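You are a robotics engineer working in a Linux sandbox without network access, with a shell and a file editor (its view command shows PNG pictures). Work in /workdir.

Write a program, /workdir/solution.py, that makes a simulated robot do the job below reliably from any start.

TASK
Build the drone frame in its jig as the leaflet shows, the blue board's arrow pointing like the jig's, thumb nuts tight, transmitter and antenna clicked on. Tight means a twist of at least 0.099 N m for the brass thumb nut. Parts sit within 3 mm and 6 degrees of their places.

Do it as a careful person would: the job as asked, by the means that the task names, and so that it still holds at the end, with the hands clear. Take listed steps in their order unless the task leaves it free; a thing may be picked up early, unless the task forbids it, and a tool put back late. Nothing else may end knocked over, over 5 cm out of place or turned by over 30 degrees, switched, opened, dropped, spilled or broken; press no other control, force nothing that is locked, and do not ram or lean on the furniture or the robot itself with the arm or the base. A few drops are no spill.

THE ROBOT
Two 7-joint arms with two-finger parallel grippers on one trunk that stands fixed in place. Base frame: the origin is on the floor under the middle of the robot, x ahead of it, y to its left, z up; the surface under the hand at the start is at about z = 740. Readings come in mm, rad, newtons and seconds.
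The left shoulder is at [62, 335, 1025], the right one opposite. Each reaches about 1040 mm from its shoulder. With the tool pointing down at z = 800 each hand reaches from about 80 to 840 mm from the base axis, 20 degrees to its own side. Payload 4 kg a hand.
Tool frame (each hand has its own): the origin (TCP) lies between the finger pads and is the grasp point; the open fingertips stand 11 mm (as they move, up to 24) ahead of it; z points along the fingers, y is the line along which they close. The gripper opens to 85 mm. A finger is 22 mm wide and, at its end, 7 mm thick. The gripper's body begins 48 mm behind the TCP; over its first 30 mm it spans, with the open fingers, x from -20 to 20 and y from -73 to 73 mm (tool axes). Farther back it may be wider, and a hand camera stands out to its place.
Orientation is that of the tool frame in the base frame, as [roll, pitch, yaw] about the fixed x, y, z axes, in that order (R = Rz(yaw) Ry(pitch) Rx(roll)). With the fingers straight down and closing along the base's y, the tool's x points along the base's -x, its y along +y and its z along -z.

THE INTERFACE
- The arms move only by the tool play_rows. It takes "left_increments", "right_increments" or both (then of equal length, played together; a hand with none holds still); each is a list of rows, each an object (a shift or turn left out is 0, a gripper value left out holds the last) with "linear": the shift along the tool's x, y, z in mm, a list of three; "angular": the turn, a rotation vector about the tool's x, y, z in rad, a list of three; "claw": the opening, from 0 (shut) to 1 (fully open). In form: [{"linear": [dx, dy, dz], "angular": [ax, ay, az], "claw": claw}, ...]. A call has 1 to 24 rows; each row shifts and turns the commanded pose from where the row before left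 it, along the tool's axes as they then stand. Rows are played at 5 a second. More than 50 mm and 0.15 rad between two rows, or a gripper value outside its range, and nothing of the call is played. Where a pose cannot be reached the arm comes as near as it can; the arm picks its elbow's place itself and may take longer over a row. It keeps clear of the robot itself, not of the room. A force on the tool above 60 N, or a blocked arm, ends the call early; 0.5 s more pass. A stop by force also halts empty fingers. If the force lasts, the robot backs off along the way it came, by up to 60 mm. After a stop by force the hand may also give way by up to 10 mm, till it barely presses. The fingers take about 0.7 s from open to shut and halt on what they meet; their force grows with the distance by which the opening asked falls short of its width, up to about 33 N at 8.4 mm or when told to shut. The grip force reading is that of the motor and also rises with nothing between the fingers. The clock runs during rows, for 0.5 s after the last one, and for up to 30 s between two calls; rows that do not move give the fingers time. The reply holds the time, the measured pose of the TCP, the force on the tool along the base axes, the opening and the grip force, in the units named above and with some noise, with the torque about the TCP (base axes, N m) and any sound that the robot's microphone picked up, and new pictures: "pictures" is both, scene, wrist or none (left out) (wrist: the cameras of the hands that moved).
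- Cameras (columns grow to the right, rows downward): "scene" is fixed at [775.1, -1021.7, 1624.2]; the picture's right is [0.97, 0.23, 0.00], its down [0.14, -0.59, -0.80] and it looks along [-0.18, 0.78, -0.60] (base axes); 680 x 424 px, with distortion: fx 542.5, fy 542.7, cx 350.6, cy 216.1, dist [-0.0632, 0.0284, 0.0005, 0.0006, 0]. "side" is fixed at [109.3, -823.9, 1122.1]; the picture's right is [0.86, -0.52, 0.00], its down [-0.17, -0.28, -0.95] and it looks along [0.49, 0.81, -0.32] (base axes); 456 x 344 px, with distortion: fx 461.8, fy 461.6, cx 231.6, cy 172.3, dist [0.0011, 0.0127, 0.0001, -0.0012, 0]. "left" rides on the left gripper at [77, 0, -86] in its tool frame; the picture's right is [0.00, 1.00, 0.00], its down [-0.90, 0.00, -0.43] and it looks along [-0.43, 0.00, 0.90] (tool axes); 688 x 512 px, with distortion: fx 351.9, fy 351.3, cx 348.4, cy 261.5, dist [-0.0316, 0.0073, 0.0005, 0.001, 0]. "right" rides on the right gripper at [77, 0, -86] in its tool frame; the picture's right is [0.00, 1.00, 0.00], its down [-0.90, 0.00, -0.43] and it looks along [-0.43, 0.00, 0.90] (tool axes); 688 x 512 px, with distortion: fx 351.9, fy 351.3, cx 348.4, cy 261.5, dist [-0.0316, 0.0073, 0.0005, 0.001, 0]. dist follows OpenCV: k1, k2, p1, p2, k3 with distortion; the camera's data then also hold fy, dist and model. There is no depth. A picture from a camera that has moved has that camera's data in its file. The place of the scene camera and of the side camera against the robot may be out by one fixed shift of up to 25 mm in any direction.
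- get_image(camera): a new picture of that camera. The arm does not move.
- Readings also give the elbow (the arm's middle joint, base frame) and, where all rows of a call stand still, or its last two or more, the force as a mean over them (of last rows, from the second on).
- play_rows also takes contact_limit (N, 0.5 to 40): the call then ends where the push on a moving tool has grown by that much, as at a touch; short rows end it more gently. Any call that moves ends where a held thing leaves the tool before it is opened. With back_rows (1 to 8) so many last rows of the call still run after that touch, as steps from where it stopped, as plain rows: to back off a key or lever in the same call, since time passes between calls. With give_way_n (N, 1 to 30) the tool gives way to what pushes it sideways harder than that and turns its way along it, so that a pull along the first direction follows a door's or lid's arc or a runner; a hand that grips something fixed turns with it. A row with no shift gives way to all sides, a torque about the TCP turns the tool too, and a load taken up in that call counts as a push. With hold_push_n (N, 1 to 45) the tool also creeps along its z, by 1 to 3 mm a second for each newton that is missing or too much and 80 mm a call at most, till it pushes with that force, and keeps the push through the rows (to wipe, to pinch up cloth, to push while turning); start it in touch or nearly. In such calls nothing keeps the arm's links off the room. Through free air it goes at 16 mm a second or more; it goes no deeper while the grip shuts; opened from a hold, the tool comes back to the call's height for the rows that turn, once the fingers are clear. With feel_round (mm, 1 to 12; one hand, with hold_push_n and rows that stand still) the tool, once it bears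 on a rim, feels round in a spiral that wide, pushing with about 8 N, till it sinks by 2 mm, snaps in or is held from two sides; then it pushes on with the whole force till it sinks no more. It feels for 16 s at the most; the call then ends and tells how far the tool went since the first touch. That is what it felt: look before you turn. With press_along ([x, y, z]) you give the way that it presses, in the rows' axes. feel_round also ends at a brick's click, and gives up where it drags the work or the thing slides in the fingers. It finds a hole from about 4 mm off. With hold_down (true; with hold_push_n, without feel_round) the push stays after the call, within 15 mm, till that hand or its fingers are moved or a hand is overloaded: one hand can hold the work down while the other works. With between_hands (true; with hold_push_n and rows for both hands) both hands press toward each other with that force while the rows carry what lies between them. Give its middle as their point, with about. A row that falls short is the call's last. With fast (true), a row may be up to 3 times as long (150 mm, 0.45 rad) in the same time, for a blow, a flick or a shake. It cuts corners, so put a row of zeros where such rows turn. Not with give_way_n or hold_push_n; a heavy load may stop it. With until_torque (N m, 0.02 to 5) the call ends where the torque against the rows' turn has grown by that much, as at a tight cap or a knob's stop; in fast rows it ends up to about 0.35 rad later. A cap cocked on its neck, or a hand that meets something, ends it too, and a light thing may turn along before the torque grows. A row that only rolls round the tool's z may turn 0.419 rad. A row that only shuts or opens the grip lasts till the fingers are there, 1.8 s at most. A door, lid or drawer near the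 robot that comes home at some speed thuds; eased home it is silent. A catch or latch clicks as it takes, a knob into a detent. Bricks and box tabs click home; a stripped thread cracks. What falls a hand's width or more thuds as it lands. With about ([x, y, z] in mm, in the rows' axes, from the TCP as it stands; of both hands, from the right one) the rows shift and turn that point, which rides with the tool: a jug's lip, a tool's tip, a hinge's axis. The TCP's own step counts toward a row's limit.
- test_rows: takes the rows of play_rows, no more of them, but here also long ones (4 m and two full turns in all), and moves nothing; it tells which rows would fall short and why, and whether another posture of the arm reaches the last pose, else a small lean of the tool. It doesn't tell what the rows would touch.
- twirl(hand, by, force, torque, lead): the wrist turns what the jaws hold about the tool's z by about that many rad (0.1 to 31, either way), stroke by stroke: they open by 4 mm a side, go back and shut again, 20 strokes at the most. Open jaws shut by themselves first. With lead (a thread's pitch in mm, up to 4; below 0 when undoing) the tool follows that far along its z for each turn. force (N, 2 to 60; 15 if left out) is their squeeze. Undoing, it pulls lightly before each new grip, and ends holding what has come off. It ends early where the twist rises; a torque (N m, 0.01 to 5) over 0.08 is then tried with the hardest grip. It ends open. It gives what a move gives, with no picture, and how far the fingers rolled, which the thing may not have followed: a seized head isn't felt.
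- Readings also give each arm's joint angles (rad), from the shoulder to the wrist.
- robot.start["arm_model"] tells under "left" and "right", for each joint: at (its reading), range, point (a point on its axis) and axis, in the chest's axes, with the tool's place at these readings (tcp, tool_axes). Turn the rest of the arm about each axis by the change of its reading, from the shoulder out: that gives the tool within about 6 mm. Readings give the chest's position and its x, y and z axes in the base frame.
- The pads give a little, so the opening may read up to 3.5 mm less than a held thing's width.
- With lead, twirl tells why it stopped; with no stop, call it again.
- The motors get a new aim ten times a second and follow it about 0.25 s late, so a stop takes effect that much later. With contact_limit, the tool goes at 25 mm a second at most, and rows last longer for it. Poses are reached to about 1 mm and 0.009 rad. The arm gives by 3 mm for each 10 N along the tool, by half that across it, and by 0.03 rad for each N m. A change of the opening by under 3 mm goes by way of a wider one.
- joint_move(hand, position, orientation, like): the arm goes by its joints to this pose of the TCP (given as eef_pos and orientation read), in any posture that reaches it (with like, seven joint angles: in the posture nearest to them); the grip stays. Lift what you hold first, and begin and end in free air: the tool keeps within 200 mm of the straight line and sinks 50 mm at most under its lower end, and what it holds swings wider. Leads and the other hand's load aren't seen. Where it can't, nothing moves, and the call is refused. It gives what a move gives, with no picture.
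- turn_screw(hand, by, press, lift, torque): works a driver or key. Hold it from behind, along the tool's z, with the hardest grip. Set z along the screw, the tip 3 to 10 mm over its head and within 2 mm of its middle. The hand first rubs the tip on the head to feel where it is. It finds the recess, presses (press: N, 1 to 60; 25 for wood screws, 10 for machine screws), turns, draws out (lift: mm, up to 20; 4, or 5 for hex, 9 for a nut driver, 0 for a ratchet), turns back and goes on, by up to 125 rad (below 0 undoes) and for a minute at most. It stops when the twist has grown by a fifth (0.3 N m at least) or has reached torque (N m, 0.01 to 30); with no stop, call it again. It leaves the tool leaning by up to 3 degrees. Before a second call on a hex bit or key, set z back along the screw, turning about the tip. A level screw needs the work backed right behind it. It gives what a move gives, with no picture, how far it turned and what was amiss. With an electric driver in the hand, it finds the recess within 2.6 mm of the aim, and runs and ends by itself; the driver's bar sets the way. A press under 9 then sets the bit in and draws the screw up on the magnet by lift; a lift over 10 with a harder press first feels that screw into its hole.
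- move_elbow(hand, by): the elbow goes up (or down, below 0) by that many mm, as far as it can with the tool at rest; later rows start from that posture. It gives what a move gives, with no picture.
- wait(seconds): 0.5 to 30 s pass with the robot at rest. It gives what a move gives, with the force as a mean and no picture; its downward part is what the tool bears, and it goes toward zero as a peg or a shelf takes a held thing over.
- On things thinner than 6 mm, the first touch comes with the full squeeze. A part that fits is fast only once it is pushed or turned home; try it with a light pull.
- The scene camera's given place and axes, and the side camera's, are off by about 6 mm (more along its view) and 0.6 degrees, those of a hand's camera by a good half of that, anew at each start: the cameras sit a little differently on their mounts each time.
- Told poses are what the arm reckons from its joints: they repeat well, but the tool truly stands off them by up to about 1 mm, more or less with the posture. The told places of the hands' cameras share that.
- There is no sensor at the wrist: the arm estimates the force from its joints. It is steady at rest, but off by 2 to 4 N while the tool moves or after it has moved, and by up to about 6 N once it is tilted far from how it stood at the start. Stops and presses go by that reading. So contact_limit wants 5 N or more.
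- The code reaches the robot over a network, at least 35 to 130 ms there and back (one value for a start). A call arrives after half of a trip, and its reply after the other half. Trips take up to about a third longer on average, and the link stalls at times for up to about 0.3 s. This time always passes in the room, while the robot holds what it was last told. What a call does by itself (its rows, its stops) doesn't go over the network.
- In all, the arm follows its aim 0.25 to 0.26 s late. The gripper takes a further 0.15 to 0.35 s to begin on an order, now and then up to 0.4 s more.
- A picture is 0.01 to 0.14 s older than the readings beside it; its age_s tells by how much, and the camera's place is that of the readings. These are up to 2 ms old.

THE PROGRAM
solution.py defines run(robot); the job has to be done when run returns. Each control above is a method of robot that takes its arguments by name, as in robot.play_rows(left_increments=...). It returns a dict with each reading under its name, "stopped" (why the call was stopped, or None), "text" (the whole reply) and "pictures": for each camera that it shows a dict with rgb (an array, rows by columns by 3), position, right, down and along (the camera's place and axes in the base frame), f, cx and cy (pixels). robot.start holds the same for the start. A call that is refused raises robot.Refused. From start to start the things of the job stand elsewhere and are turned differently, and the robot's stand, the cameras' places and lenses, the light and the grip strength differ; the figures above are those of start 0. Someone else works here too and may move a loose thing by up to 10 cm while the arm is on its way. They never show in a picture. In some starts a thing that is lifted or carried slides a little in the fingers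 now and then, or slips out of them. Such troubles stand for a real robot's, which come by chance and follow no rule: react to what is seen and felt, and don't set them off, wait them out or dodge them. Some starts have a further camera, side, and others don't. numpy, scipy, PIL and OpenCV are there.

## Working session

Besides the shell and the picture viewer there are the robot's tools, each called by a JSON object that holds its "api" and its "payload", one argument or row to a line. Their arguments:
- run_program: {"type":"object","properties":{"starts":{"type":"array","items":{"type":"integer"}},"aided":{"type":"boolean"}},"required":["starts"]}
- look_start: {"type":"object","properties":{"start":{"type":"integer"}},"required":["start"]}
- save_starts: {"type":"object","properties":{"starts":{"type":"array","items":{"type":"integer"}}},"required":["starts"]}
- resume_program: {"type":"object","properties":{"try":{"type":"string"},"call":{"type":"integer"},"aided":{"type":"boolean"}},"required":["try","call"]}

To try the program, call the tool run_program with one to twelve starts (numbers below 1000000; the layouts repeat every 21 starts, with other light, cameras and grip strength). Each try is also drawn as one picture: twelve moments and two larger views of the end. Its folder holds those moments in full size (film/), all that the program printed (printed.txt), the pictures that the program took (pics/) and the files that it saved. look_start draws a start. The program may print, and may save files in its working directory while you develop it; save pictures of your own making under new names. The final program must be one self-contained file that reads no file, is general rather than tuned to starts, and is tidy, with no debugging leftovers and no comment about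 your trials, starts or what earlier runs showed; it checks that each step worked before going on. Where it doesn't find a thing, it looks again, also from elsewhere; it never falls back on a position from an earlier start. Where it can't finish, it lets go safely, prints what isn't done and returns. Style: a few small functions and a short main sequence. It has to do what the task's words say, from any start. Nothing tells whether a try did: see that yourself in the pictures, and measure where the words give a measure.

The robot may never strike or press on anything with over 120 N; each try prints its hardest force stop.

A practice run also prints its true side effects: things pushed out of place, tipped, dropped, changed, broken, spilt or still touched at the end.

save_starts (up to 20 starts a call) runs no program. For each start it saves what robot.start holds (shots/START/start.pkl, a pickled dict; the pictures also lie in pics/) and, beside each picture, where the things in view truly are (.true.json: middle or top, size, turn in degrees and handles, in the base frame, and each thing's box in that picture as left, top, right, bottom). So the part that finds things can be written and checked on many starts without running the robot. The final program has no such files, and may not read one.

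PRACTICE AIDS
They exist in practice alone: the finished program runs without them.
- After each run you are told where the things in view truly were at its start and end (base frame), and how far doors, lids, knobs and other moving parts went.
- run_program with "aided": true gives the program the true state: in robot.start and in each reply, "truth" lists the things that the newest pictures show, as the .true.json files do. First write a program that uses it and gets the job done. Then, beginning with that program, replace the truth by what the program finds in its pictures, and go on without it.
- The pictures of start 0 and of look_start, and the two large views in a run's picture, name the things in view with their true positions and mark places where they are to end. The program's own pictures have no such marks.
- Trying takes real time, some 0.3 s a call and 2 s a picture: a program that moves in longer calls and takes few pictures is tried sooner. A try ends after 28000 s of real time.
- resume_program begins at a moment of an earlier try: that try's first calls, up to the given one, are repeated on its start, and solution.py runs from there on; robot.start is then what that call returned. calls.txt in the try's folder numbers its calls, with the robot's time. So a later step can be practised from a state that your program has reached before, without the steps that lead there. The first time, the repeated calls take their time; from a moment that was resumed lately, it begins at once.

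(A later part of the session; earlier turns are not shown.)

```bash
cd /workdir && cat src/c_vision.py src/d_finding.py
```

```text
# ---------------------------------------------------------------- measuring

class Guess:
    """A pose, with what was known of it before the newest pictures."""

    def __init__(self, place, shift, spin):
        self.expect(shift, spin, place)

    def expect(self, shift, spin, place=None):
        self.pose = self.expected = self.pose if place is None else place
        self.trust = np.r_[np.ones(3) * shift, np.ones(3) * spin] ** -2.0


class Thing(Guess):
    """A thing of some kind. Once it is built in, its seat is its pose in the jig."""

    def __init__(self, kind, place, shift=10.0, spin=0.2):
        super().__init__(place, shift, spin)
        self.kind, self.shape, self.seat, self.tried = kind, SHAPES[kind], None, []

    @property
    def middle(self):
        return apply(self.pose, self.shape.middle)

    @property
    def skin(self):
        return apply(self.pose, self.shape.skin)

    def near(self, things, room=40):
        middle, room = self.middle, room + self.shape.radius
        return [other for other in things if other is not self and norm(other.middle - middle) < other.shape.radius + room]


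def camera_pose(picture):
    axes = np.transpose([picture[name] for name in ("right", "down", "along")])
    return pose(picture["position"], Rotation.from_matrix(axes).as_rotvec())


HUES = {"orange": (18, 11, 0.62), "brass": (45, 11, 0.42), "red": (356, 12, 0.55), "purple": (277, 22, 0.3),
        "blue": (220, 18, 0.48), "teal": (170, 20, 0.3), "wood": (29, 10, 0.25)}
PAINTS = [*HUES, "black", "metal", "grey", "white", "edge"]


def paint_maps(rgb, lab):
    """Takes colours in which the table is (1, 1, 1)."""
    def over(values, limit, width):
        return np.clip((values - limit) / width + 0.5, 0, 1)

    hue, saturation, value = cv2.split(cv2.cvtColor(rgb, cv2.COLOR_RGB2HSV))
    maps = [over(-np.abs((hue - middle + 180) % 360 - 180), -half, 6) * over(saturation, least, 0.16)
            * over(value, 0.22, 0.1) for middle, half, least in HUES.values()]
    plain = over(-saturation, -0.3, 0.16)
    slope = np.hypot(*(norm(cv2.Sobel(lab, cv2.CV_32F, *order)) for order in ((1, 0), (0, 1))))
    maps += [over(-value, -0.58, 0.3) * over(-saturation * value, -0.14, 0.1), plain, plain * over(value, 0.55, 0.3),
             plain * over(value, 1.05, 0.5), cv2.GaussianBlur(over(slope, 20, 24), (0, 0), 1.2)]
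    return np.uint8(100 * np.stack(maps, -1))


class View:
    """A hand camera's picture without its distortion."""

    def __init__(self, hand, picture):
        self.hand, self.told = hand, camera_pose(picture)
        self.tool, self.fingers = self.told @ inverse(hand.mount), gripper(round(hand.gap), False)
        self.error = Guess(pose(), 0.05, 0.0003)
        self.focal, self.centre = np.array([picture["f"], picture["fy"]]), np.array([picture["cx"], picture["cy"]])
        lens = np.r_[np.c_[np.diag(self.focal), self.centre], [Z]]
        self.size = np.array(picture["rgb"].shape[1::-1])
        grid = cv2.initUndistortRectifyMap(lens, np.array(picture["dist"], float), None, lens, self.size, cv2.CV_32FC1)
        self.rgb = cv2.remap(picture["rgb"], *grid, cv2.INTER_CUBIC)
        self.lab = cv2.GaussianBlur(cv2.cvtColor(self.rgb / np.float32(255), cv2.COLOR_RGB2Lab), (0, 0), 0.6)

    @cached_property
    def paints(self):
        """How much each pixel looks like each paint, from 0 to 100; the fingers' own pixels tell nothing."""
        maps = paint_maps(cv2.GaussianBlur(self.rgb / np.float32(self.hand.grey), (0, 0), 0.7), self.lab)
        coarse = np.stack(np.meshgrid(*(np.arange(1.5, side, 4) for side in self.size)), -1)
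        back = inverse(self.tool)
        covered = hidden(self.fingers.solids, apply(back, self.spot(coarse.reshape(-1, 2), 0)),
                         apply(back, self.camera[:3, 3]))
        covered = cv2.dilate(np.uint8(covered).reshape(coarse.shape[:2]), np.ones((3, 3)))
        covered[[0, -1]] = covered[:, [0, -1]] = 1
        maps[cv2.resize(covered, self.size, interpolation=cv2.INTER_NEAREST) > 0] = 25
        return maps

    def paint_at(self, points, paint):
        pixels = (self.pixels(points) + 0.5).astype(int)
        index = np.ravel_multi_index((pixels[..., 1], pixels[..., 0]), self.size[::-1], "clip")
        return self.paints.take(index * len(PAINTS) + PAINTS.index(paint)) / 100

    @property
    def camera(self):
        return self.told @ self.hand.mounting.pose @ self.error.pose

    def pixels(self, points):
        camera = self.camera
        local = camera[:3, :3].T @ (points.reshape(-1, 3).T - camera[:3, 3:])
        pixels = local[:2] / np.maximum(local[2], 1) * self.focal[:, None] + self.centre[:, None]
        return pixels.T.reshape(*points.shape[:-1], 2)

    def spot(self, pixels, height):
        """Where the rays through these pixels reach that height."""
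        eye, pixels = self.camera[:3, 3], np.atleast_2d(pixels)
        rays = apply(self.camera, np.c_[(pixels - self.centre) / self.focal, np.ones(len(pixels))]) - eye
        return eye + rays * (height - eye[2]) / np.minimum(rays[:, 2:], -1e-3)

    def sees(self, points, things=()):
        eye = self.camera[:3, 3]
        seen, rays = (np.abs(self.pixels(points) - self.size / 2) < self.size / 2 - 8).all(1), unit(points - eye)
        for place, shape in [(self.tool, self.fingers)] + [(thing.pose, thing.shape) for thing in things]:
            middle = apply(place, shape.middle) - eye
            near = seen & ((rays @ middle) ** 2 > middle @ middle - shape.radius ** 2)
            if near.any():
                back = inverse(place)
                seen[near] = ~hidden(shape.solids, apply(back, points[near]), apply(back, eye))
        return seen

    def edges(self, thing, others, reach):
        """The thing's visible edge points and, across each, the offset and clearness of the nearest edge seen."""
        rows = thing.shape.edges(apply(inverse(thing.pose), self.camera[:3, 3]))
        rows = rows[rows[:, 9] > 0]
        rows = rows[self.sees(apply(thing.pose, rows[:, :3] + 0.15 * rows[:, 6:9]), [thing, *others])]
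        points = apply(thing.pose, rows[:, :3])
        pixels = self.pixels(points)
        along = unit(self.pixels(apply(thing.pose, rows[:, :3] + 0.1 * rows[:, 3:6])) - pixels)
        across = along[:, ::-1] * (1, -1)
        steps = np.arange(-reach - 1.5, reach + 1.6, 0.5)
        lines = pixels[:, None] + steps[:, None] * across[:, None]
        profile = sum(sample(self.lab, lines + k * along[:, None]) for k in (-1, 0, 1)) / 3
        slope = norm(profile[:, 2:] - profile[:, :-2])
        before, here, after, steps = slope[:, :-2], slope[:, 1:-1], slope[:, 2:], steps[2:-2]
        merit = (here >= before) * (here > after) * np.sqrt(here) * np.exp(-1.4 * (steps / reach) ** 2)
        best = np.arange(len(rows)), merit.argmax(1)
        bend = np.minimum(before[best] - 2 * here[best] + after[best], -1e-6)
        offset = steps[best[1]] + np.clip((before[best] - after[best]) / bend, -1, 1) / 4
        return points, across, rows[:, 9], offset, (merit[best] > 0) * np.clip(here[best] / 4 - 0.2, 0, 1)

    def levers(self, points, across):
        """How the points move across their edges in the picture when they move in the room."""
        camera = self.camera
        local = apply(inverse(camera), points)
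        flat = across * self.focal / local[:, 2:]
        return np.c_[flat, -(flat * local[:, :2]).sum(1) / local[:, 2]] @ camera[:3, :3].T


def sample(image, pixels):
    if not pixels.size:
        return np.zeros(pixels.shape[:2] + image.shape[2:])
    return cv2.remap(image, pixels.astype(np.float32, order="C"), None, cv2.INTER_CUBIC, borderMode=cv2.BORDER_REPLICATE)


def fit(body, views, others=(), reaches=(8, 5, 3, 2, 2)):
    """Moves a body of things as one, and the cameras as far as they are in doubt, until its edges lie on those seen."""
    guesses = [body[0], *(view.error for view in views), *dict.fromkeys(view.hand.mounting for view in views)]
    slots = dict(zip(guesses, np.arange(6 * len(guesses)).reshape(-1, 6)))
    neighbours = {thing: thing.near(others) for thing in body}
    for reach in reaches:
        trust = np.concatenate([guess.trust for guess in guesses])
        normal, pull = np.diag(trust), trust * np.concatenate([difference(g.expected, g.pose) for g in guesses])
        for view, thing in product(views, body):
            points, across, weight, offset, clearness = view.edges(thing, neighbours[thing], reach)
            levers, camera = view.levers(points, across), view.camera
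            by_camera = -np.c_[levers @ camera[:3, :3], np.cross(points - camera[:3, 3], levers) @ camera[:3, :3]]
            rows = np.c_[levers, np.cross(points - body[0].pose[:3, 3], levers), by_camera, by_camera]
            weight = weight * clearness / (1 + (4 * offset / reach) ** 2)
            index = np.r_[slots[body[0]], slots[view.error], slots[view.hand.mounting]]
            normal[np.ix_(index, index)] += rows.T @ (rows * weight[:, None])
            pull[index] += rows.T @ (weight * offset)
        step, back = np.linalg.solve(normal, pull), inverse(body[0].pose)
        for guess in guesses:
            guess.pose = nudged(guess.pose, step[slots[guess]])
        for thing in body[1:]:
            thing.pose = body[0].pose @ back @ thing.pose


def agreement(thing, views, others=()):
    """The share of the thing's visible edges that the pictures bear out."""
    found = [view.edges(thing, thing.near(others), 4)[2:] for view in views]
    weight, offset, clearness = np.hstack(found)
    return (weight * np.minimum(2 * clearness, 1) * np.exp(-offset ** 2 / 1.5)).sum() / (weight.sum() + 5)


# ---------------------------------------------------------------- finding

def table_colour(views):
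    colours = np.vstack([view.rgb[:300:6, ::6].reshape(-1, 3) for view in views]).astype(float)
    plain = (np.ptp(colours, axis=1) < 0.3 * colours.max(1)) & (colours.max(1) > 0.6 * np.median(colours))
    return np.median(colours[plain], axis=0)


# For each kind: the paint that gives it away, and the least and greatest half width of a patch of it.
MARKS = {"jig": ("orange", 7, 17), "spacer": ("purple", 2.5, 9), "top plate": ("teal", 4, 24), "red board": ("red", 9, 30),
         "blue board": ("blue", 2.5, 24), "antenna": ("red", 4, 13), "nut": ("brass", 3, 12),
         "camera": ("orange", 3, 14), "orange arm": ("orange", 8, 20), "silver arm": ("orange", 1.2, 16),
         "middle plate": ("brass", 0.8, 4.5), "transmitter": ("brass", 0.8, 5), "bottom plate": ("black", 11, 45)}


def seeds(kind, view, known):
    """Spots where a thing of this kind may show its telling paint."""
    paint, thinnest, thickest = MARKS[kind]
    mask = cv2.morphologyEx(np.uint8(view.paints[..., PAINTS.index(paint)] > 35), cv2.MORPH_CLOSE, np.ones((7, 7)))
    depth = cv2.distanceTransform(mask, cv2.DIST_L2, 3)
    smooth = cv2.GaussianBlur(depth, (0, 0), 2)
    rows, columns = np.nonzero((smooth == cv2.dilate(smooth, np.ones((17, 17)))) & (depth > 0))
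    spots = view.spot(np.c_[columns, rows], TABLE + 4 + SHAPES[kind].patches[paint][:, 2].mean())
    widths = depth[rows, columns] * apply(inverse(view.camera), spots)[:, 2] / view.focal[0]
    spots = spots[(widths > thinnest) & (widths < thickest) & on_bench(spots)]
    return spots[view.sees(spots, [thing for thing in known if thing.kind not in ("jig", "top plate")])]


def on_bench(points):
    return (points[..., 0] > 200) & (points[..., 0] < 1080) & (np.abs(points[..., 1]) < 700)


def resemblance(shape, places, views):
    """For each pose, how well the pictures show the shape's paints and edges there."""
    shares = []
    for paint, points in shape.patches.items():
        points = points @ places[:, :3, :3].transpose(0, 2, 1) + places[:, None, :3, 3]
        shares += [np.mean([view.paint_at(points, paint).mean(1) for view in views], 0)] * (1 + (paint == "edge"))
    return np.exp(np.log(np.add(shares, 0.05)).mean(0))


def shaken(shape, places, spread):
    count = len(places)
    size = spread * RANDOM.uniform(0.2, 1.3, (count, 1)) * np.where(RANDOM.random((count, 1)) < 0.5, 1, (1, 1, 0, 0, 0, 1))
    step = RANDOM.normal(size=(count, 6)) * size
    out = places.copy()
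    out[:, :3, :3] = Rotation.from_rotvec(step[:, 3:] / shape.radius).as_matrix() @ places[:, :3, :3]
    out[:, :3, 3] += step[:, :3] + (places[:, :3, :3] - out[:, :3, :3]) @ shape.middle
    return out


def lowest(shape, places):
    return places[..., 2, 3] + (places[..., 2, :3] @ shape.skin[::3].T).min(-1)


def search(kind, eye, spot, views, count=1000, chains=8, brood=20):
    """The pose at which a thing that shows its telling paint on the ray from eye to spot fits the pictures best."""
    shape, marks = SHAPES[kind], SHAPES[kind].patches[MARKS[kind][0]]
    leans = np.repeat([0, 0, 0, 0, 0.1, 0.25] + ([0.8, np.pi / 2] if shape.radius < 38 else [0.2, 0.3]), count // chains)
    angles = np.c_[RANDOM.uniform(-np.pi, np.pi, count), leans, RANDOM.uniform(-np.pi, np.pi, count)]
    places = np.tile(pose(), (count, 1, 1))
    places[:, :3, :3] = Rotation.from_euler("zxz", angles).as_matrix()
    heights = TABLE + RANDOM.choice([0, 0, 9, 11, BED], count) - lowest(shape, places)
    marks = np.einsum("nij,nj->ni", places[:, :3, :3], RANDOM.choice(marks, count))
    places[:, :3, 3] = eye + np.outer(heights + marks[:, 2] - eye[2], spot - eye) / (spot - eye)[2] - marks
    for spread in np.geomspace(2 + shape.radius / 8, 0.7, 14):
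        scores = resemblance(shape, places, views) * (lowest(shape, places) > TABLE - 6) * (places[:, 2, 2] + 12) / 13
        scores = scores.reshape(chains, -1)
        best = places.reshape(chains, -1, 4, 4)[np.arange(chains), scores.argmax(1)]
        if scores.max() < 0.3 - spread / 100:
            break
        places = shaken(shape, np.repeat(best, brood, 0), spread)
        places[::brood] = best
    return best[scores.max(1).argmax()], scores.max()


def likeness(thing, views, others=()):
    """From 0 to 1: how well the pictures show this thing at its pose, as far as nothing hides it."""
    shares = []
    for paint, points in thing.shape.patches.items():
        points = apply(thing.pose, points)
        seen = np.concatenate([view.paint_at(points[view.sees(points, [thing, *thing.near(others)])], paint)
                               for view in views])
        shares.append((seen.sum() + 1) / (len(seen) + 2))
    return agreement(thing, views, others) * np.exp(np.log(shares).mean())


def oriented(thing, views, others=()):
    """Of the poses that look nearly alike, the one that fits best."""
    flips = [turn(Z * np.pi * k / 2) for k in range(4)] + [pose(2 * thing.shape.middle, X * np.pi)]
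    rivals = [Thing(thing.kind, thing.pose @ flip, 8, 3 / thing.shape.radius) for flip in flips]
    return max((rival for rival in rivals if tilt(rival.pose) < 2), key=lambda rival: likeness(rival, views, others))


def detect(kind, count, views, known):
    """Up to so many things of this kind that the pictures show, besides the known things."""
    found, tried = [], []
    for eye, spot in [(view.camera[:3, 3], spot) for view in views for spot in seeds(kind, view, known)]:
        sure = distinct([thing for score, thing in found if score > 0.55], known)
        if len(sure) >= count:
            break
        if any(norm(spot - other) < 3 + 2 * MARKS[kind][1] for other in tried) or clearance(spot[None], sure)[0] < 2:
            continue
        tried.append(spot)
        near = sorted((view for view in views if view.sees(spot[None])[0]),
                      key=lambda view: norm(view.camera[:3, 3] - spot) + 200 * (view.hand.shoulder[1] * spot[1] < 0))
        place, rough = search(kind, eye, spot, near[:3])
        if rough > 0.35:
            thing = oriented(Thing(kind, place), near[:3], known)
            fit([thing], near[:4], known, (8, 6, 4, 3, 2, 2))
            thing = oriented(thing, near[:3], known)
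            found.append((likeness(thing, near[:4], known) * (thing.pose[2, 2] + 5) / 6, thing))
            trace("candidate", thing, rough, found[-1][0], len(near))
    return distinct([thing for score, thing in sorted(found, key=lambda pair: -pair[0]) if score > 0.25], known)[:count]


def distinct(things, known):
    """Those of the things that rest near the table and don't stick in a known or an earlier one."""
    kept = []
    for thing in things:
        skin = apply(thing.pose, thing.shape.skin)
        if abs(skin[:, 2].min() - TABLE - 25) < 33 and (clearance(skin, [*known, *kept]) < -0.7).mean() < 0.4 \
                and all(norm(thing.middle - other.middle) > 0.6 * thing.shape.radius
                        for other in [*known, *kept] if abs(other.shape.radius - thing.shape.radius) < 1):
            kept.append(thing)
    return kept


def find_leaflet(jig, views):
    places = np.array([jig.pose @ pose((x, y, 0), Z * yaw) @ turn(X * np.pi / 3)
                       for x, y, yaw in product(range(-200, 201, 7), range(125, 260, 5), np.linspace(-0.14, 0.14, 9))])
    views = [view for view in views if view.sees(apply(jig.pose, [(0, 230, 60)]))[0]]
    return Thing("leaflet", places[resemblance(SHAPES["leaflet"], places, views).argmax()])


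def clearance(points, things):
    """Each point's distance from the nearest of the things."""
    return np.min([np.full(len(points), 99.0)] + [distance(thing.shape.solids, apply(inverse(thing.pose), points))
                   for thing in things if norm(points - thing.middle).min() < thing.shape.radius + 30], axis=0)
```

```bash
cd /workdir && cat src/e_hand.py src/f_bench.py
```

```text
# ---------------------------------------------------------------- moving

DOWN = turn(X * np.pi)
CRUISE = TABLE + 130
WRIST, REACH = 309.5, 724.0


def upright(position, yaw, lean=(0, 0, 0)):
    """A tool pose with the fingers down and the camera on the side that yaw points to, then leaned."""
    return pose(position, lean) @ turn(Z * yaw) @ DOWN


def attitude(tool):
    """The position, yaw and lean that make this tool pose."""
    lean = swing(-Z, tool[:3, 2])
    level = turn(-lean) @ tool
    return np.r_[tool[:3, 3], np.arctan2(level[1, 0], level[0, 0]), lean]


def raised(frame, by):
    return pose(Z * by) @ frame


class Hand:
    """One arm. Its aim is the pose it was last told, tool the pose it reads, hold the held part's pose in the tool."""

    def __init__(self, robot, side):
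        self.robot, self.side, self.held, self.hold = robot, side, None, None
        self.note(robot.start)
        model = robot.start["arm_model"][side]
        self.shoulder = np.add(robot.start["chest position"], model["point"][1])
        self.sense = np.sign(model["axis"][6][2])
        self.aim, self.claw, self.fence = self.tool, 1.0, 720.0
        self.mount = inverse(self.tool) @ camera_pose(robot.start["pictures"][side])
        self.mounting = Guess(pose(), 1e-4, 1e-6)
        self.rest = upright((500, 1.5 * self.shoulder[1], TABLE + 200), 0)

    def note(self, reply):
        position, angles, self.gap, self.force, self.joints = (np.array(reply[f"{self.side}_{name}"])[()] for name in (
            "eef_pos", "orientation", "finger_gap", "wrist_force", "joint angles"))
        self.tool = pose(position, Rotation.from_euler("xyz", angles).as_rotvec())
        self.reply = reply
        if self.held:
            self.held.pose = self.tool @ self.hold

    def call(self, control, **arguments):
        self.note(getattr(self.robot, control)(hand=self.side, **arguments))
        trace("play", self, control, arguments)
        self.aim = self.tool

    def play(self, poses, **options):
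        """Goes through the poses, one a row. Tells whether nothing stopped it."""
        for first in range(0, len(poses), 24):
            rows = []
            for goal in poses[first:first + 24]:
                step, self.aim = difference(inverse(self.aim) @ goal, pose()), goal
                rows.append({"linear": step[:3].round(4).tolist(), "angular": step[3:].round(6).tolist(),
                             "claw": self.claw})
            self.note(self.robot.play_rows(**{f"{self.side}_increments": rows}, **options))
            trace("play", self, len(rows), options)
            if self.reply["stopped"] or norm(difference(self.aim, self.tool) * (1, 1, 1, 200, 200, 200)) > 15:
                self.aim = self.tool
                return False
        return True

    def line(self, goal, stride=45.0):
        step = difference(goal, self.aim)
        count = int(max(norm(step[:3]) / stride, norm(step[3:]) / 0.14)) + 1
        return [nudged(self.aim, step * (k + 1) / count) for k in range(count)]

    def move(self, goal, within=None):
        """Goes straight to the goal through free air; if asked, corrects until it is that near."""
        for _ in range(8 if within else 1):
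            if not self.play(self.line(goal)):
                raise Failed(f"the {self.side} arm was stopped")
            self.aim = nudged(self.aim, difference(self.tool, self.aim) * np.repeat((0.55, 0.2), 3))
            if norm(difference(goal, self.tool)[:2]) < (within or 0):
                break

    def lower(self, by, limit=6, stride=2.0):
        """Goes down by so much, or until it touches. Tells how far it fell short."""
        goal = raised(self.aim, -by)
        bottom = self.tool[2, 3] - by
        self.play(self.line(goal, stride), contact_limit=limit)
        return self.tool[2, 3] - bottom

    def azimuth(self, point):
        return np.arctan2(point[1] - self.shoulder[1], point[0] - self.shoulder[0])

    def wrist(self, tools):
        return tools[..., :3, 3] - WRIST * tools[..., :3, 2] - self.shoulder

    def strain(self, tools):
        """How awkward these tool poses are for the arm; 99 or more where it cannot take them."""
        wrist, (x, y, z) = self.wrist(tools), np.moveaxis(tools[..., :3, :3], -1, 0)
        outward = unit(wrist * (1, 1, 0))
        side, lean = np.cross(Z, outward), np.arccos(np.clip(-z[..., 2], -1, 1))
        roll = np.abs(np.arctan2((x * side).sum(-1), -(y * side).sum(-1)))
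        cramped = np.maximum(380 - norm(wrist[..., :2]), 0) / 100
        return (lean ** 2 + np.abs((z * side).sum(-1)) + np.maximum(-(z * outward).sum(-1), 0) + (roll / 2.8) ** 4
                + cramped ** 2 + 99 * ((norm(wrist) > REACH) | (lean > 1.1) | (roll > 2.7)))

    def drawn_in(self, tool):
        """The pose, pulled toward the shoulder if it is out of reach."""
        wrist = self.wrist(tool)
        return pose(-unit(wrist * (1, 1, 0)) * max(norm(wrist) - REACH - 4, 0)) @ tool

    def travel(self, goal):
        """Goes up, over and down to the goal, this side of the fence, turning the way that the wrist can."""
        if abs(self.joints[2]) > 0.75:
            self.call("move_elbow", by=150)
        start, end = attitude(self.aim), attitude(goal)
        roll = self.sense * self.joints[6] - self.azimuth(end) + self.azimuth(start)
        end[3] = start[3] + wrapped(roll + end[3] - start[3]) - roll
        stops = np.array([start] * 3 + [end] * 3)
        stops[1:5, 2] = max(start[2], end[2])
        if norm(end[:2] - start[:2]) > 110 or norm(end[3:] - start[3:]) > 0.3:
            hang = self.tool[2, 3] - self.held.skin[:, 2].min() if self.held else 0
            stops[1:5, 2] = max(stops[1, 2], CRUISE, CRUISE + hang - 25)
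            stops[2:4, 0] = np.minimum(stops[2:4, 0], self.fence)
        poses = []
        for a, b in zip(stops, stops[1:]):
            count = int(np.ceil(max(norm(b[:3] - a[:3]) / 45, (abs(b[3] - a[3]) + norm(b[4:] - a[4:])) / 0.145)))
            poses += [self.drawn_in(upright(p[:3], p[3], p[4:])) for p in np.linspace(a, b, count + 1)[1:]]
        if not self.play(poses):
            raise Failed(f"the {self.side} arm does not get there")
        self.aim = nudged(self.aim, difference(self.tool, self.aim) * np.repeat((0.7, 0.4), 3))

    def park(self):
        if norm(difference(self.rest, self.tool)) > 30:
            self.travel(self.rest)

    def open(self, gap, wait=True):
        self.claw, self.held = float(np.clip(gap / 85, 0, 1)), None
        self.play([self.aim] * 2 * wait)

    def look(self):
        self.play([self.aim])
        picture = self.robot.get_image(camera=self.side)["pictures"][self.side]
        trace("picture", self, picture)
        return View(self, picture)

    def look_at(self, point, away, yaw=0.0):
        """Takes a picture of a point from that far, leaning outward as much as the reach demands."""
        for lean in np.arange(0, 1, 0.1):
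            tool = upright((0, 0, 0), yaw, lean * unit(np.cross(point - self.shoulder, Z)))
            tool = pose(point - apply(tool, self.mount[:3, 3] + away * unit(Z - 0.2 * X))) @ tool
            if norm(self.wrist(tool)) < REACH - 30 and tool[0, 3] < self.fence + 0.5 * (tool[2, 3] - CRUISE - 40):
                break
        self.travel(raised(tool, max(CRUISE - tool[2, 3], 0)))
        return self.look()


# ---------------------------------------------------------------- the bench

def seat_at(x, y, z, yaw=0.0):
    return pose((x, y, BED + z), Z * yaw)


def arm_seat(corner):
    return seat_at(*corner * STUD, 3, np.arctan2(*(corner * (np.cos(0.8727), np.sin(0.8727)))[::-1]))


# The leaflet's steps: each part and its seat in the jig, whose arrow is its x axis.
STEPS = [("bottom plate", seat_at(0, 0, 0)),
         *(("orange arm", arm_seat(corner)) for corner in CORNERS if corner[0] > 0),
         *(("silver arm", arm_seat(corner)) for corner in CORNERS if corner[0] < 0),
         ("middle plate", seat_at(0, 0, 8)), ("transmitter", seat_at(-66, 0, 10)),
         ("red board", seat_at(0, 0, 10)), ("blue board", seat_at(0, 0, 16.5)),
         *(("spacer", seat_at(*corner * STUD, 10)) for corner in CORNERS),
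         ("camera", seat_at(STUD[0], 0, 10)), ("top plate", seat_at(0, 0, 40)),
         *(("nut", seat_at(*corner * STUD, 42)) for corner in CORNERS), ("antenna", seat_at(-71, 0, 20))]

SURVEY = [(420, 470), (640, 470), (870, 470), (870, 280), (640, 280), (870, 95), (640, 95), (400, 95), (420, 280)]


class Bench:
    """The two hands, and where everything is."""

    def __init__(self, robot):
        self.hands = [Hand(robot, side) for side in ("left", "right")]
        self.jig, self.fixed, self.built, self.loose, self.views = None, [], [], [], []

    @property
    def things(self):
        return self.fixed + self.built + self.loose

    @property
    def frame(self):
        """The pose that the seats go by: the jig's, give or take the bottom plate's play in it."""
        return self.built[0].pose @ inverse(self.built[0].seat) if self.built else self.jig.pose

    def use(self, hand):
        for other in self.hands:
            if other is not hand:
                other.park()
        return hand

    def survey(self, hand):
        self.use(hand).open(85, wait=False)
        views = [hand.look_at(np.array([x, y * np.sign(hand.shoulder[1]), TABLE]) + RANDOM.uniform(-15, 15, 3), 335)
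                 for x, y in SURVEY]
        for view in views:
            view.error.expect(0.5, 0.0015)
        self.views = [view for view in self.views if view.hand is not hand] + views
        return views

    def get_ready(self):
        """Finds the jig, calibrates each hand's camera on it, and finds the leaflet and the parts."""
        for hand in self.hands:
            views = self.survey(hand)
            hand.grey = table_colour(views)
            self.jig = self.jig or next(iter(detect("jig", 1, views, []) or detect("jig", 1, self.survey(hand), [])), None)
            if not self.jig:
                raise Failed("the jig is not found")
            self.calibrate(hand, views)
        self.home, self.fixed = self.jig.pose, [self.jig, find_leaflet(self.jig, self.views)]
        for hand in self.hands:
            hand.fence = self.fixed[1].pose[0, 3] - 45
        for kind in list(MARKS)[1:]:
            self.take_stock(kind, self.views)
        trace("found", self.things)

    def calibrate(self, hand, views):
        """The jig, seen from all round, tells how the camera is turned on its mount; the finger pads tell where it sits."""
        point = self.jig.middle + 50 * unit((hand.shoulder - self.jig.middle) * (1, 1, 0))
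        views = [view for view in views if view.sees(self.jig.middle[None])[0]]
        for yaw, away in ((-2, 250), (0, 230), (2, 250)):
            views.append(hand.look_at(point, away, hand.azimuth(point) + yaw))
            views[-1].error.expect(0.7, 0.001)
        level = pose((*self.jig.pose[:2, 3], TABLE), Z * np.arctan2(*self.jig.pose[1::-1, 0]))
        self.jig.expect((10, 10, 0.5), (0.002, 0.002, 0.1), level)
        hand.mounting.expect((3, 3, 6), 0.006)
        fit([self.jig], views, (), (20, 20, 14, 14, 10, 8, 5, 3, 2, 2))
        trace("calibrated", self.jig, difference(hand.mounting.pose, pose()), agreement(self.jig, views))
        view, pads = views[-1], Thing("finger pads", views[-1].tool, 1e-4, 1e-6)
        view.fingers, view.error = pads.shape, Guess(pose(), 1e-4, 1e-6)
        hand.mounting.expect(2, 1e-6)
        fit([pads], [view], (), (8, 6, 4, 3, 2, 2))
        trace("pads", difference(hand.mounting.pose, hand.mounting.expected))
        hand.mounting.expect(1e-4, 1e-6)

    def take_stock(self, kind, views):
        """Adds those missing parts of this kind that the pictures show."""
        missing = sum(step == kind for step, _ in STEPS) - sum(thing.kind == kind for thing in self.things)
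        found = detect(kind, missing, views, self.things)
        self.loose += found
        return found

    def find(self, kind):
        for hand in self.hands * 2:
            if all(part.kind != kind for part in self.loose):
                self.take_stock(kind, self.survey(hand))
        for part in self.loose:
            if part.kind == kind:
                return part
        raise Failed(f"no {kind} is found")

    def find_again(self, part):
        """Looks round the spot where a part was, but no longer is."""
        self.loose.remove(part)
        spot = np.r_[part.middle[:2], TABLE]
        hand = self.use(min(self.hands, key=lambda hand: norm(hand.shoulder - spot)))
        hand.open(85, wait=False)
        views = [hand.look_at(spot + offset, 270) for offset in ((-25, -55, 0), (-25, 55, 0), (45, 0, 0))]
        trace("again", self.take_stock(part.kind, views))

    def measure(self, view):
        """Locates the jig and what is built in it, as this picture has them."""
        self.jig.expect((3, 3, 1), (0.004, 0.004, 0.01), self.home)
        for body, reaches in (([self.jig], (14, 9, 5, 3, 2)), ([p for p in self.built if "arm" not in p.kind], (5, 3, 2, 2))):
            for part in self.built:
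                part.expect((0.7, 0.7, 0.1), (0.001, 0.001, 0.01), self.jig.pose @ part.seat)
            if body:
                fit(body, [view], self.things, reaches)
        trace("measured", self.jig, difference(self.frame, self.jig.pose))

    def clutter(self, points):
        """How many of the lower points no picture shows with bare table, or flat wood, behind them."""
        views = sorted(self.views, key=lambda view: norm(view.camera[:3, 3] - points[0]))[:6]
        points = points[points[:, 2] < TABLE + 95]
        flat = [view.paint_at(points, "grey") + view.paint_at(points, "wood") * (points[:, 2] > TABLE + 12) for view in views]
        return (np.max(flat, 0) < 0.55).sum()
```

```bash
cd /workdir && cat src/g_planning.py src/h_handling.py
```

```text
# ---------------------------------------------------------------- choosing grips

LENGTHWISE, CROSSWISE, ANY_WAY = (0, np.pi), (np.pi / 2, -np.pi / 2), tuple(np.arange(16) * np.pi / 8)
ARM_HOLDS = [(12, 0, LENGTHWISE, 12.6, 0.8, 5, 0), (43, 0, LENGTHWISE, 12.6, 0.8, 5, 1), (88.1, 0, ANY_WAY, 29.8, 1.5, 20, 2)]


def plate_holds(width, offsets):
    return [(x * sign, 0, LENGTHWISE, width, 0.8, 4, x / 40) for x in offsets for sign in ((1, -1) if x else (1,))]


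# Where a part can be held: x, y, the hand's yaws, width, height of the fingertips and of the part there, drawback.
HOLDS = {"bottom plate": plate_holds(58, (0, 22, 45, 62)), "middle plate": plate_holds(56.2, (0, 18, 45, 62)),
         "top plate": plate_holds(56.2, (0, 18, 36)), "orange arm": ARM_HOLDS, "silver arm": ARM_HOLDS,
         "transmitter": [(0, 0, LENGTHWISE, 28.2, 3, 10, 0), (0, 0, CROSSWISE, 26.2, 3, 10, 0.5)],
         "red board": [(0, 0, LENGTHWISE + CROSSWISE, 41.2, 2, 6.5, 0)],
         "blue board": [(0, 0, LENGTHWISE, 39, 2, 7.7, 0), (0, 0, CROSSWISE, 39, 1.5, 6, 1)],
         "spacer": [(0, 0, ANY_WAY, 10.9, 15, 30, 0)], "nut": [(0, 0, ANY_WAY, 16, 3, 10.5, 0)],
         "camera": [(0, 0, LENGTHWISE, 58.8, 5, 18, 0), *((0, y, CROSSWISE, 16.8, 3, 18, 2) for y in (-28.5, 28.5))],
         "antenna": [(0, 0, ANY_WAY, 16, 41, 56, 0)]}
# How many ways round a part fits its seat.
WAYS = {"bottom plate": 2, "top plate": 2, "red board": 4, "spacer": 16, "nut": 16, "antenna": 16}
PITCHES = (0, 0.2, -0.2, 0.4, -0.4, 0.6, -0.6, 0.8, -0.8, 1.0, -1.0)
DETOUR = 3.0

Grip = namedtuple("Grip", "pose width pitch drawback")
Plan = namedtuple("Plan", "cost hand grip seat")


@cache
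def grips(kind):
    """Tool poses in the part's frame, with the pads' lowest corner at the given height and over the given spot."""
    found = []
    for (x, y, yaws, width, low, high, drawback), pitch in product(HOLDS[kind], PITCHES):
        pitched = turn(Y * pitch) @ DOWN
        pad = apply(pitched, [(a, 0, fingertip(width) - b) for a in range(-11, 12) for b in range(30)])
        bottom = pad[:, 2].min()
        shift = -pad[pad[:, 2] < bottom + high - low, 0].mean(), 0, low - bottom
        found += [Grip(pose((x, y, 0), Z * yaw) @ pose(shift) @ pitched, width, abs(pitch), drawback + abs(pitch))
                  for yaw in yaws]
    return found


def crowding(tool, gap, things):
    """How far the hand cuts into the room it should keep; it keeps the more, the farther from its fingertips."""
    hand, tip = gripper(round(gap)), fingertip(gap)
    things = [thing for thing in things if norm(thing.middle - tool[:3, 3]) < thing.shape.radius + 130]
    own = apply(tool, hand.skin[::7])
    others = apply(inverse(tool), np.vstack([thing.skin[::2] for thing in things if thing.shape.radius < 100] + [Z]))
    room = np.r_[np.minimum(clearance(own, things), own[:, 2] - TABLE), distance(hand.solids, others)]
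    return max(np.max(np.clip((tip - np.r_[hand.skin[::7, 2], others[:, 2]] - 12) / 12, 0, 10) - room), 0)


def best_plan(bench, part, seat=None, last=None):
    """The handiest way to take a part: straight to its seat if there is one, else to lay it down somewhere."""
    choices, ways = grips(part.kind), WAYS.get(part.kind, 1)
    poses, _, pitches, drawbacks = map(np.array, zip(*choices))
    seats = [] if seat is None else [seat @ turn(Z * 2 * np.pi * k / ways) for k in range(ways)]
    awry = 5 * pitches + 99 * (pitches > (0 if part.kind in ("nut", "antenna", "transmitter") else 0.4))
    plans = []
    for hand in bench.hands:
        taking = drawbacks + hand.strain(part.pose @ poses) + 0.3 * (norm(difference(hand.rest, hand.tool)) < 30)
        taking += [2 * sum(grip is tried for tried in part.tried) - bool(last and grip is last.grip and hand is last.hand)
                   for grip in choices]
        for goal in [*seats, None]:
            costs = taking + (DETOUR if goal is None else awry + hand.strain(bench.frame @ goal @ poses))
            plans += [Plan(cost, hand, grip, goal) for cost, grip in zip(costs, choices) if cost < 20]
    best, at_pick = Plan(20, None, None, None), {}
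    for plan in sorted(plans, key=lambda plan: plan.cost):
        grip, tool = plan.grip, part.pose @ plan.grip.pose
        if plan.cost >= best.cost:
            break
        if id(grip) not in at_pick:
            clutter = bench.clutter(apply(tool, gripper(round(grip.width + 11)).skin[::3]))
            at_pick[id(grip)] = crowding(tool, grip.width + 11, bench.things) ** 2 + np.sqrt(clutter) / 5
        cost = plan.cost + at_pick[id(grip)]
        if cost < best.cost and plan.seat is not None:
            cost += 2 * crowding(bench.frame @ plan.seat @ grip.pose, grip.width + 8, bench.things) ** 2
        best = min(best, plan._replace(cost=cost - 0.1), key=lambda plan: plan.cost)
    trace("plan", part, best.cost, best.hand and best.hand.side, best.grip and best.grip.pose, best.seat is not None, len(at_pick))
    if not best.hand:
        raise Failed(f"the {part.kind} cannot be gripped")
    return best


def vantage(hand, part, near):
    """A high tool pose that shows the part from as different a side as can be from the pose near it."""
    def merit(tool):
        camera = tool @ hand.mount
        local = apply(inverse(camera), part.skin)
        seen = (np.abs(local[:, :2]) < local[:, 2:] * (0.85, 0.6)).all(1).mean()
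        parallax = norm(unit(camera[:3, 3] - part.middle) - unit((near @ hand.mount)[:3, 3] - part.middle))
        return 2 * seen + parallax - 9 * (norm(hand.wrist(tool)) > REACH or tool[0, 3] > max(hand.fence, near[0, 3]))

    sideways = (-70, -35, 0, 35, 70) if near[0, 3] < hand.fence else (0,)
    return max((pose((x, y, CRUISE - near[2, 3])) @ near for x, y in product(range(-105, 71, 35), sideways)), key=merit)


def free_place(bench, hand):
    """An upright pose for the held part on bare table, in easy reach of both hands."""
    part, grip = hand.held, inverse(hand.hold)
    others = [thing for thing in bench.things if thing is not part]
    places = np.array([pose((x, y, TABLE), Z * yaw) @ pose(-part.shape.middle * (1, 1, 0))
                       for x, y, yaw in product(range(320, 720, 25), range(-350, 351, 25), ANY_WAY)])
    costs = norm(places[:, :2, 3] - (450, 0)) / 150 + hand.strain(places @ grip)
    for place in places[np.argsort(costs)]:
        skin = apply(place, part.shape.skin[::3] * (1, 1, 0) + Z)
        if clearance(skin, others).min() > 30 and crowding(place @ grip, hand.gap + 12, others) < 4 \
                and not bench.clutter(np.vstack([skin + (*corner * 14, 0) for corner in CORNERS] + [skin])):
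            return place
    raise Failed("there is no free place on the table")


def lying_on(bench, part):
    """A loose part that lies on this one, if there is one."""
    back = inverse(part.pose)
    for other in part.near(bench.loose, 0):
        underside = other.skin[other.shape.skin[:, 2] == 0] - Z
        if hidden(part.shape.solids[:1], apply(back, underside), apply(back, part.middle - 1e4 * Z)).mean() > 0.03:
            return other
    return None


def in_the_way(bench):
    """A loose part that stands where the frame is to be built, if there is one."""
    frame = [Thing(kind, bench.jig.pose @ seat) for kind, seat in STEPS[len(bench.built):5]]
    return next((part for part in bench.loose if part.shape.radius < 40 and clearance(part.skin, frame).min() < 25), None)


# ---------------------------------------------------------------- handling

# How far above its seat a part first meets what guides it.
ENTRY = {"bottom plate": 6.5, "orange arm": 46.6, "silver arm": 46.6, "middle plate": 41.6, "transmitter": 6.1,
         "red board": 19.2, "blue board": 12.7, "spacer": 39.6, "camera": 30, "top plate": 9.6, "nut": 7.6, "antenna": 5.5}


def locate(bench, part, views):
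    """Refines a loose part's pose in close pictures. If it is not there, looks for it and gives this go up."""
    part.expect((4, 4, 1.5 * len(views)), (2 / part.shape.radius, 2 / part.shape.radius, 0.1))
    fit([part], views, bench.things, (14, 10, 7, 5, 3, 2, 2))
    if tilt(part.pose) < 1.2 / part.shape.radius:
        part.expect(3, (1e-3, 1e-3, 0.1), nudged(part.pose, np.r_[0, 0, 0, swing(part.pose[:3, 2], Z)]))
        fit([part], views, bench.things, (4, 2, 2))
    score = likeness(part, views[-1:], bench.things)
    trace("located", part, score)
    if score < 0.3:
        bench.find_again(part)
        raise Failed(f"the {part.kind} is not where it was")


def pick(bench, part, seat=None):
    """Looks at the part from above and from close by, and takes it. Tells the plan that it went by."""
    plan = best_plan(bench, part, seat)
    hand, views = bench.use(plan.hand), []
    hand.open(85, wait=False)
    hand.travel(vantage(hand, part, part.pose @ plan.grip.pose @ pose(-35 * Z)))
    for _ in range(2):
        views.append(hand.look())
        locate(bench, part, views)
        plan = best_plan(bench, part, seat, plan)
        if plan.hand is not hand:
            raise Failed(f"the {part.kind} is for the other hand")
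        hand.open(plan.grip.width + 11, wait=len(views) == 1)
        hand.travel(part.pose @ plan.grip.pose @ pose(-35 * Z))
    part.tried.append(plan.grip)
    grasp(hand, part, plan.grip)
    return plan


def grasp(hand, part, grip):
    """Thin parts are taken as deep as what they lie on allows."""
    deeper = 3 * ("plate" in part.kind) + 1.5 * ("arm" in part.kind)
    hand.move(raised(part.pose @ grip.pose, 7), within=0.6)
    if hand.lower(7 + deeper) > deeper + 2.5:
        raise Failed(f"the fingers do not get round the {part.kind}")
    if hand.reply["stopped"]:
        hand.move(raised(hand.aim, fingertip(grip.width) - fingertip(hand.gap)))
    hand.open(0)
    if abs(hand.gap - grip.width + 1) > 3:
        raise Failed(f"the fingers missed the {part.kind}")
    slip = (inverse(part.pose @ grip.pose) @ hand.tool)[:3, 3] * (1, 0, 1)
    hand.held, hand.hold = part, inverse(grip.pose @ pose(slip))
    trace("grasped", slip)
    hand.move(raised(hand.aim, 30))


def measure_held(bench, hand, view):
    part = hand.held
    part.expect((1.5, 1.5, 0.3), 0.02, view.tool @ hand.hold)
    fit([part], [view], (), (10, 7, 5, 3, 2, 2))
    trace("held", difference(inverse(view.tool) @ part.pose, hand.hold), likeness(part, [view]))
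    hand.hold = inverse(view.tool) @ part.pose


def lay_down(bench, hand):
    part, place = hand.held, free_place(bench, hand)
    hand.travel(raised(place, 15) @ inverse(hand.hold))
    hand.lower(18)
    let_go(hand)
    part.pose, part.tried = place, []


def let_go(hand):
    hand.open(hand.gap + 9)
    hand.move(raised(hand.aim, 45))


def line_up(bench, hand, seat):
    """Brings the held part just over its guides, going by pictures that show both."""
    entry = ENTRY[hand.held.kind]
    hand.travel(raised(bench.frame @ seat, entry + 10) @ inverse(hand.hold))
    for _ in range(2):
        view = hand.look()
        bench.measure(view)
        measure_held(bench, hand, view)
        goal = raised(bench.frame @ seat, entry + 2.5)
        trace("off", difference(goal, hand.held.pose))
        hand.move(goal @ inverse(hand.hold), within=0.25)


def insert(bench, hand, seat):
    part = hand.held
    line_up(bench, hand, seat)
    goal = bench.frame @ seat
    for k in range(4):
        short = hand.lower(part.pose[2, 3] - goal[2, 3] + 1.5, 12) - 1.5
        trace("short", part.kind, short, difference(goal, part.pose))
        if short < 1.2:
            break
        hand.look()
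        if part.kind == "nut" or k == 3:
            raise SystemExit
        hand.play([hand.aim] * 2, hold_push_n=10 + 6 * k, feel_round=3, press_along=(-hand.aim[2, :3]).tolist())
        hand.aim = hand.tool
    let_go(hand)
    bench.loose.remove(part)
    part.seat = seat
    bench.built.append(part)
    view = hand.look()
    bench.measure(view)
    part.expect(3, 0.1, bench.frame @ seat)
    fit([part], [view], bench.things)
    trace("seated", part.kind, difference(part.pose, bench.frame @ seat), likeness(part, [view], bench.things))


def build_in(bench, kind, seat):
    """One step of the leaflet, with whatever must be moved or taken afresh on the way."""
    for _ in range(6):
        try:
            part = bench.find(kind)
            hindrance = in_the_way(bench) or lying_on(bench, part)
            plan = pick(bench, hindrance) if hindrance else pick(bench, part, seat)
            if plan.seat is not None:
                return insert(bench, plan.hand, plan.seat)
            lay_down(bench, plan.hand)
        except Failed as trouble:
            trace("TROUBLE", trouble)
            if "where it was" not in str(trouble) and "other hand" not in str(trouble):
                raise
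    raise Failed(f"the {kind} is not in its place")


def run(robot):
    bench = Bench(robot)
    try:
        bench.get_ready()
        for kind, seat in STEPS:
            trace("step", bench, kind)
            build_in(bench, kind, seat)
    except (Failed, SystemExit) as trouble:
        print(f"Not finished, as {trouble}. Still to fit:", ", ".join(kind for kind, _ in STEPS[len(bench.built):][:1]))
```

```bash
cd /workdir && cat build.py dev.py p_resume.py rs lg ed.py off.py truth.py
```

```text
import sys,glob,re
# build.py [final] [extra files...]
args=sys.argv[1:]; final='final' in args
text=''.join(open(f).read() for f in sorted(glob.glob('/workdir/src/*.py')))
if final:
    text=''.join(l for l in text.splitlines(True) if not l.strip().startswith('trace('))
else:
    text+=open('/workdir/dev.py').read()
    open('/workdir/sol.py','w').write(text)
    text+=''.join(open(f).read() for f in args)
open('/workdir/solution.py','w').write(text)
compile(text,'solution.py','exec'); print(len(text.splitlines()),'lines')


import pickle as _pk, time as _time, sys as _sys
_LOG = []
_N = [0, 0.0]
def _fmt(a):
    if isinstance(a, Thing):
        return f"<{a.kind} {_fmt(a.pose)}>"
    if isinstance(a, np.ndarray) and a.shape == (4, 4):
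        if a[2, 2] < -0.2:
            t = attitude(a); return f"[{t[0]:.2f} {t[1]:.2f} {t[2]:.2f} y{np.degrees(t[3]):.1f} l{np.degrees(t[4]):.1f},{np.degrees(t[5]):.1f}]"
        l = swing(Z, a[:3, 2]); b = turn(-l) @ a
        return f"[{a[0,3]:.2f} {a[1,3]:.2f} {a[2,3]:.2f} y{np.degrees(np.arctan2(b[1,0],b[0,0])):.1f} t{np.degrees(l[0]):.1f},{np.degrees(l[1]):.1f}]"
    if isinstance(a, np.ndarray) and a.shape == (6,):
        return "(" + " ".join(f"{v:.2f}" for v in np.r_[a[:3], np.degrees(a[3:])]) + ")"
    if isinstance(a, np.ndarray):
        return str(np.round(a, 2).tolist())
    if isinstance(a, (float, np.floating)):
        return f"{a:.2f}"
    if isinstance(a, (list, tuple)):
        return "[" + ", ".join(_fmt(v) for v in a) + "]"
    return str(a)
def trace(what, *args):
    if what == "play":
        h, n, o = args; r = h.reply; _N[1] = r["time"]
        extra = {k: v for k, v in r.items() if not k.startswith(("left_", "right_", "chest", "left joints allow", "right joints allow")) and k not in ("text", "time", "pictures", "truth", "stopped")}
        line = f"   . {h.side[0]} {n} {o or ''} {_fmt(h.tool)} e{_fmt(difference(h.tool, h.aim))} g{h.gap} F{h.force.tolist()} q{np.round(h.joints,1).tolist()} {r['stopped'] or ''} {extra or ''}"
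    elif what == "picture":
        h, p = args; _N[0] += 1
        with open(f"v{_N[0]:03d}.pkl", "wb") as f:
            q = dict(p); q["rgb"] = cv2.imencode(".png", p["rgb"])[1]
            _pk.dump(dict(picture=q, side=h.side, gap=h.gap, mount=h.mount, mounting=h.mounting.pose, grey=getattr(h, 'grey', None)), f)
        line = f"   # picture {_N[0]}"
    elif what == "step":
        b, kind = args; n = len(b.built)
        pack = lambda ts: [(t.kind, t.pose, t.seat) for t in ts]
        _pk.dump(dict(time=_N[1], pic=_N[0], home=b.home, **dict(zip(['origin'], _N[2:])), fixed=pack(b.fixed), built=pack(b.built), loose=pack(b.loose),
                      hands=[{k: getattr(h, k) for k in ("aim", "claw", "fence", "mount", "grey", "shoulder", "sense", "rest")} | dict(mounting=h.mounting.pose) for h in b.hands]), open(f"state{n:02d}.pkl", "wb"))
        line = f"STEP {n} {kind} cpu {_time.process_time():.0f}"
    else:
        line = what + " " + " ".join(_fmt(a) for a in args)
    with open("log.txt", "a") as f:
        f.write(f"{_N[1]:7.1f} {line}\n")


def resume_bench(robot, run, n):
    import glob
    d = _pk.load(open(f"/workdir/runs/{run}/state{n:02d}.pkl", "rb")); b = Bench.__new__(Bench); b.hands = []
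    for side, s in zip(("left", "right"), d["hands"]):
        h = Hand.__new__(Hand); h.__dict__.update(s); h.robot, h.side, h.held, h.hold = robot, side, None, None
        h.mounting = Guess(s["mounting"], 1e-4, 1e-6); b.hands.append(h)
        if robot:
            h.note(robot.start if "left_eef_pos" in robot.start else robot.wait(seconds=0.5)); h.aim = h.tool
    def thing(k, p, seat):
        t = Thing(k, p); t.seat = seat; return t
    b.fixed, b.built, b.loose = ([thing(*a) for a in d[k]] for k in ("fixed", "built", "loose"))
    b.jig, b.home, b.views = b.fixed[0], d["home"], []
    _N.append(d.get("origin", run))
    for i in [*range(1, 10), *range(13, 22)]:
        v = _pk.load(open(f"/workdir/runs/{_N[2]}/v{i:03d}.pkl", "rb")); p = v["picture"]; p["rgb"] = cv2.imdecode(p["rgb"], 1)
        h = b.hands[v["side"] == "right"]; g = getattr(h, "gap", 85); h.gap = v["gap"]; b.views.append(View(h, p)); h.gap = g
    return b


def run(robot):
    bench = resume_bench(robot, RUN, STEP)
    try:
        for kind, seat in STEPS[STEP:LAST]:
            trace("step", bench, kind)
            build_in(bench, kind, seat)
    except (Failed, SystemExit) as trouble:
        print("stopped", trouble, len(bench.built))
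#!/usr/bin/env python
# rs RUN STEP [LAST [file]]: build a resume program, print the call number
import sys,pickle,os
run,step=sys.argv[1],int(sys.argv[2]); last=int(sys.argv[3]) if len(sys.argv)>3 else 99
open('/tmp/p_args.py','w').write(f'\nRUN, STEP, LAST = {run!r}, {step}, {last}\n')
os.system('python build.py /tmp/p_args.py '+(sys.argv[4] if len(sys.argv)>4 else 'p_resume.py'))
t=pickle.load(open(f'runs/{run}/state{step:02d}.pkl','rb'))['time']
print([l.strip() for l in open(f'runs/{run}/calls.txt') if abs(float(l.split()[1])-t)<0.35],t)
#!/bin/bash
# lg RUN [from-time [to-time]] : compact log
awk -v a=${2:-0} -v b=${3:-1e9} '$1>=a && $1<=b' runs/$1/log.txt | sed -E "s/ q\[[^]]*\]//; s/stopped in row ([0-9]+) \((left|right) hand\): the force on the tool changed.*tool got/TOUCH\1/; s/'contact_limit'/cl/; s/ +/ /g" | cut -c1-${W:-200}

def sub(f,a,b):
    f='/workdir/'+f; s=open(f).read(); assert s.count(a)==1,(f,s.count(a),a); open(f,'w').write(s.replace(a,b))
def redef(f,name,text):
    """replace the def/class `name` (top level or method, by the indentation of text) with text"""
    import ast
    f='/workdir/'+f; s=open(f).read(); L=s.split('\n')
    nodes=[n for n in ast.walk(ast.parse(s)) if isinstance(n,(ast.FunctionDef,ast.ClassDef)) and n.name==name]
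    assert len(nodes)==1,(name,len(nodes)); n=nodes[0]; a=min([n.lineno]+[d.lineno for d in n.decorator_list])-1
    if text.strip(): L[a:n.end_lineno]=text.strip('\n').split('\n')
    else: L[a-(2 if n.col_offset==0 else 1):n.end_lineno]=[]
    open(f,'w').write('\n'.join(L))
# offline helpers
import sol, pickle, glob, types, time
from sol import *
from rect import pack
sol.trace=lambda *a: None
fmt=sol._fmt
def views(run, which=None, hands=None):
    hands={} if hands is None else hands; out=[]
    fs=sorted(glob.glob(f'/workdir/runs/{run}/v[0-9]*.pkl')) if which is None else [f'/workdir/runs/{run}/v{i:03d}.pkl' for i in which]
    for f in fs:
        d=pickle.load(open(f,'rb')); p=d['picture']; p['rgb']=cv2.imdecode(p['rgb'],1)
        h=hands.setdefault(d['side'],Hand.__new__(Hand))
        if not hasattr(h,'side'):
            h.side=d['side']; h.mount=d['mount']; h.mounting=Guess(d['mounting'],1e-4,1e-6); h.shoulder=np.array([61,335 if h.side=='left' else -335,1025.]); h.grey=d.get('grey')
        h.gap=d['gap']; out.append(View(h,p))
    return out
def bgr(v,gamma=0.8): return (255*(v.rgb/255)**gamma).astype(np.uint8)[...,::-1].copy()
def overlay(v,things,others=(),centre=None,half=None,size=400):
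    if half is None: A=np.array([[size/688,0,0],[0,size/688,0]]); wh=(size,size*512//688)
    else:
        c=v.pixels(things[0].middle if centre is None else centre); s=size/2/half; A=np.array([[s,0,size/2-s*c[0]],[0,s,size/2-s*c[1]]]); wh=(size,size)
    im=cv2.warpAffine(bgr(v),A,wh,flags=cv2.INTER_CUBIC)
    for t in things:
        pts=v.edges(t,t.near([*things,*others]),2)[0]
        for p in v.pixels(pts): cv2.circle(im,tuple(np.int32((p@A[:,:2].T+A[:,2])*16)),9,(0,255,0),-1,cv2.LINE_AA,4)
    return im
def grid(ims,n,out='/workdir/view/a.png'): pack([ims[i:i+n] for i in range(0,len(ims),n)],out)
def surveyed(s,run='009'):
    vs=views(f'{run}_start{s}'); k,m=pickle.load(open(f'/workdir/view/det{s}.pkl','rb'))
    for h,p in zip((vs[0].hand,vs[6].hand),m): h.grey=table_colour([v for v in vs if v.hand is h]); h.mounting.expect(1e-4,1e-6,p)
    for v in vs: v.error.expect(.4,.001)
    return vs,[Thing(*a) for a in k]
def surveyed2(s):
    vs=views(f'010_start{s}'); k,m=pickle.load(open(f'/workdir/view/cal{s}.pkl','rb'))
    for h,p in zip((vs[0].hand,vs[9].hand),m): h.grey=table_colour([v for v in vs[:18] if v.hand is h]); h.mounting.expect(1e-4,1e-6,p)
    for v in vs: v.error.expect(.6,.002)
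    return vs,[Thing(*a) for a in k]
import json,glob
def things(s):
    th={}
    for f in glob.glob(f'/workdir/shots/{s}/pics/*.true.json'):
        for t in json.load(open(f))['things']:
            th[(t['name'],tuple(t['centre']))]=t
    return [th[k] for k in sorted(th)]
```

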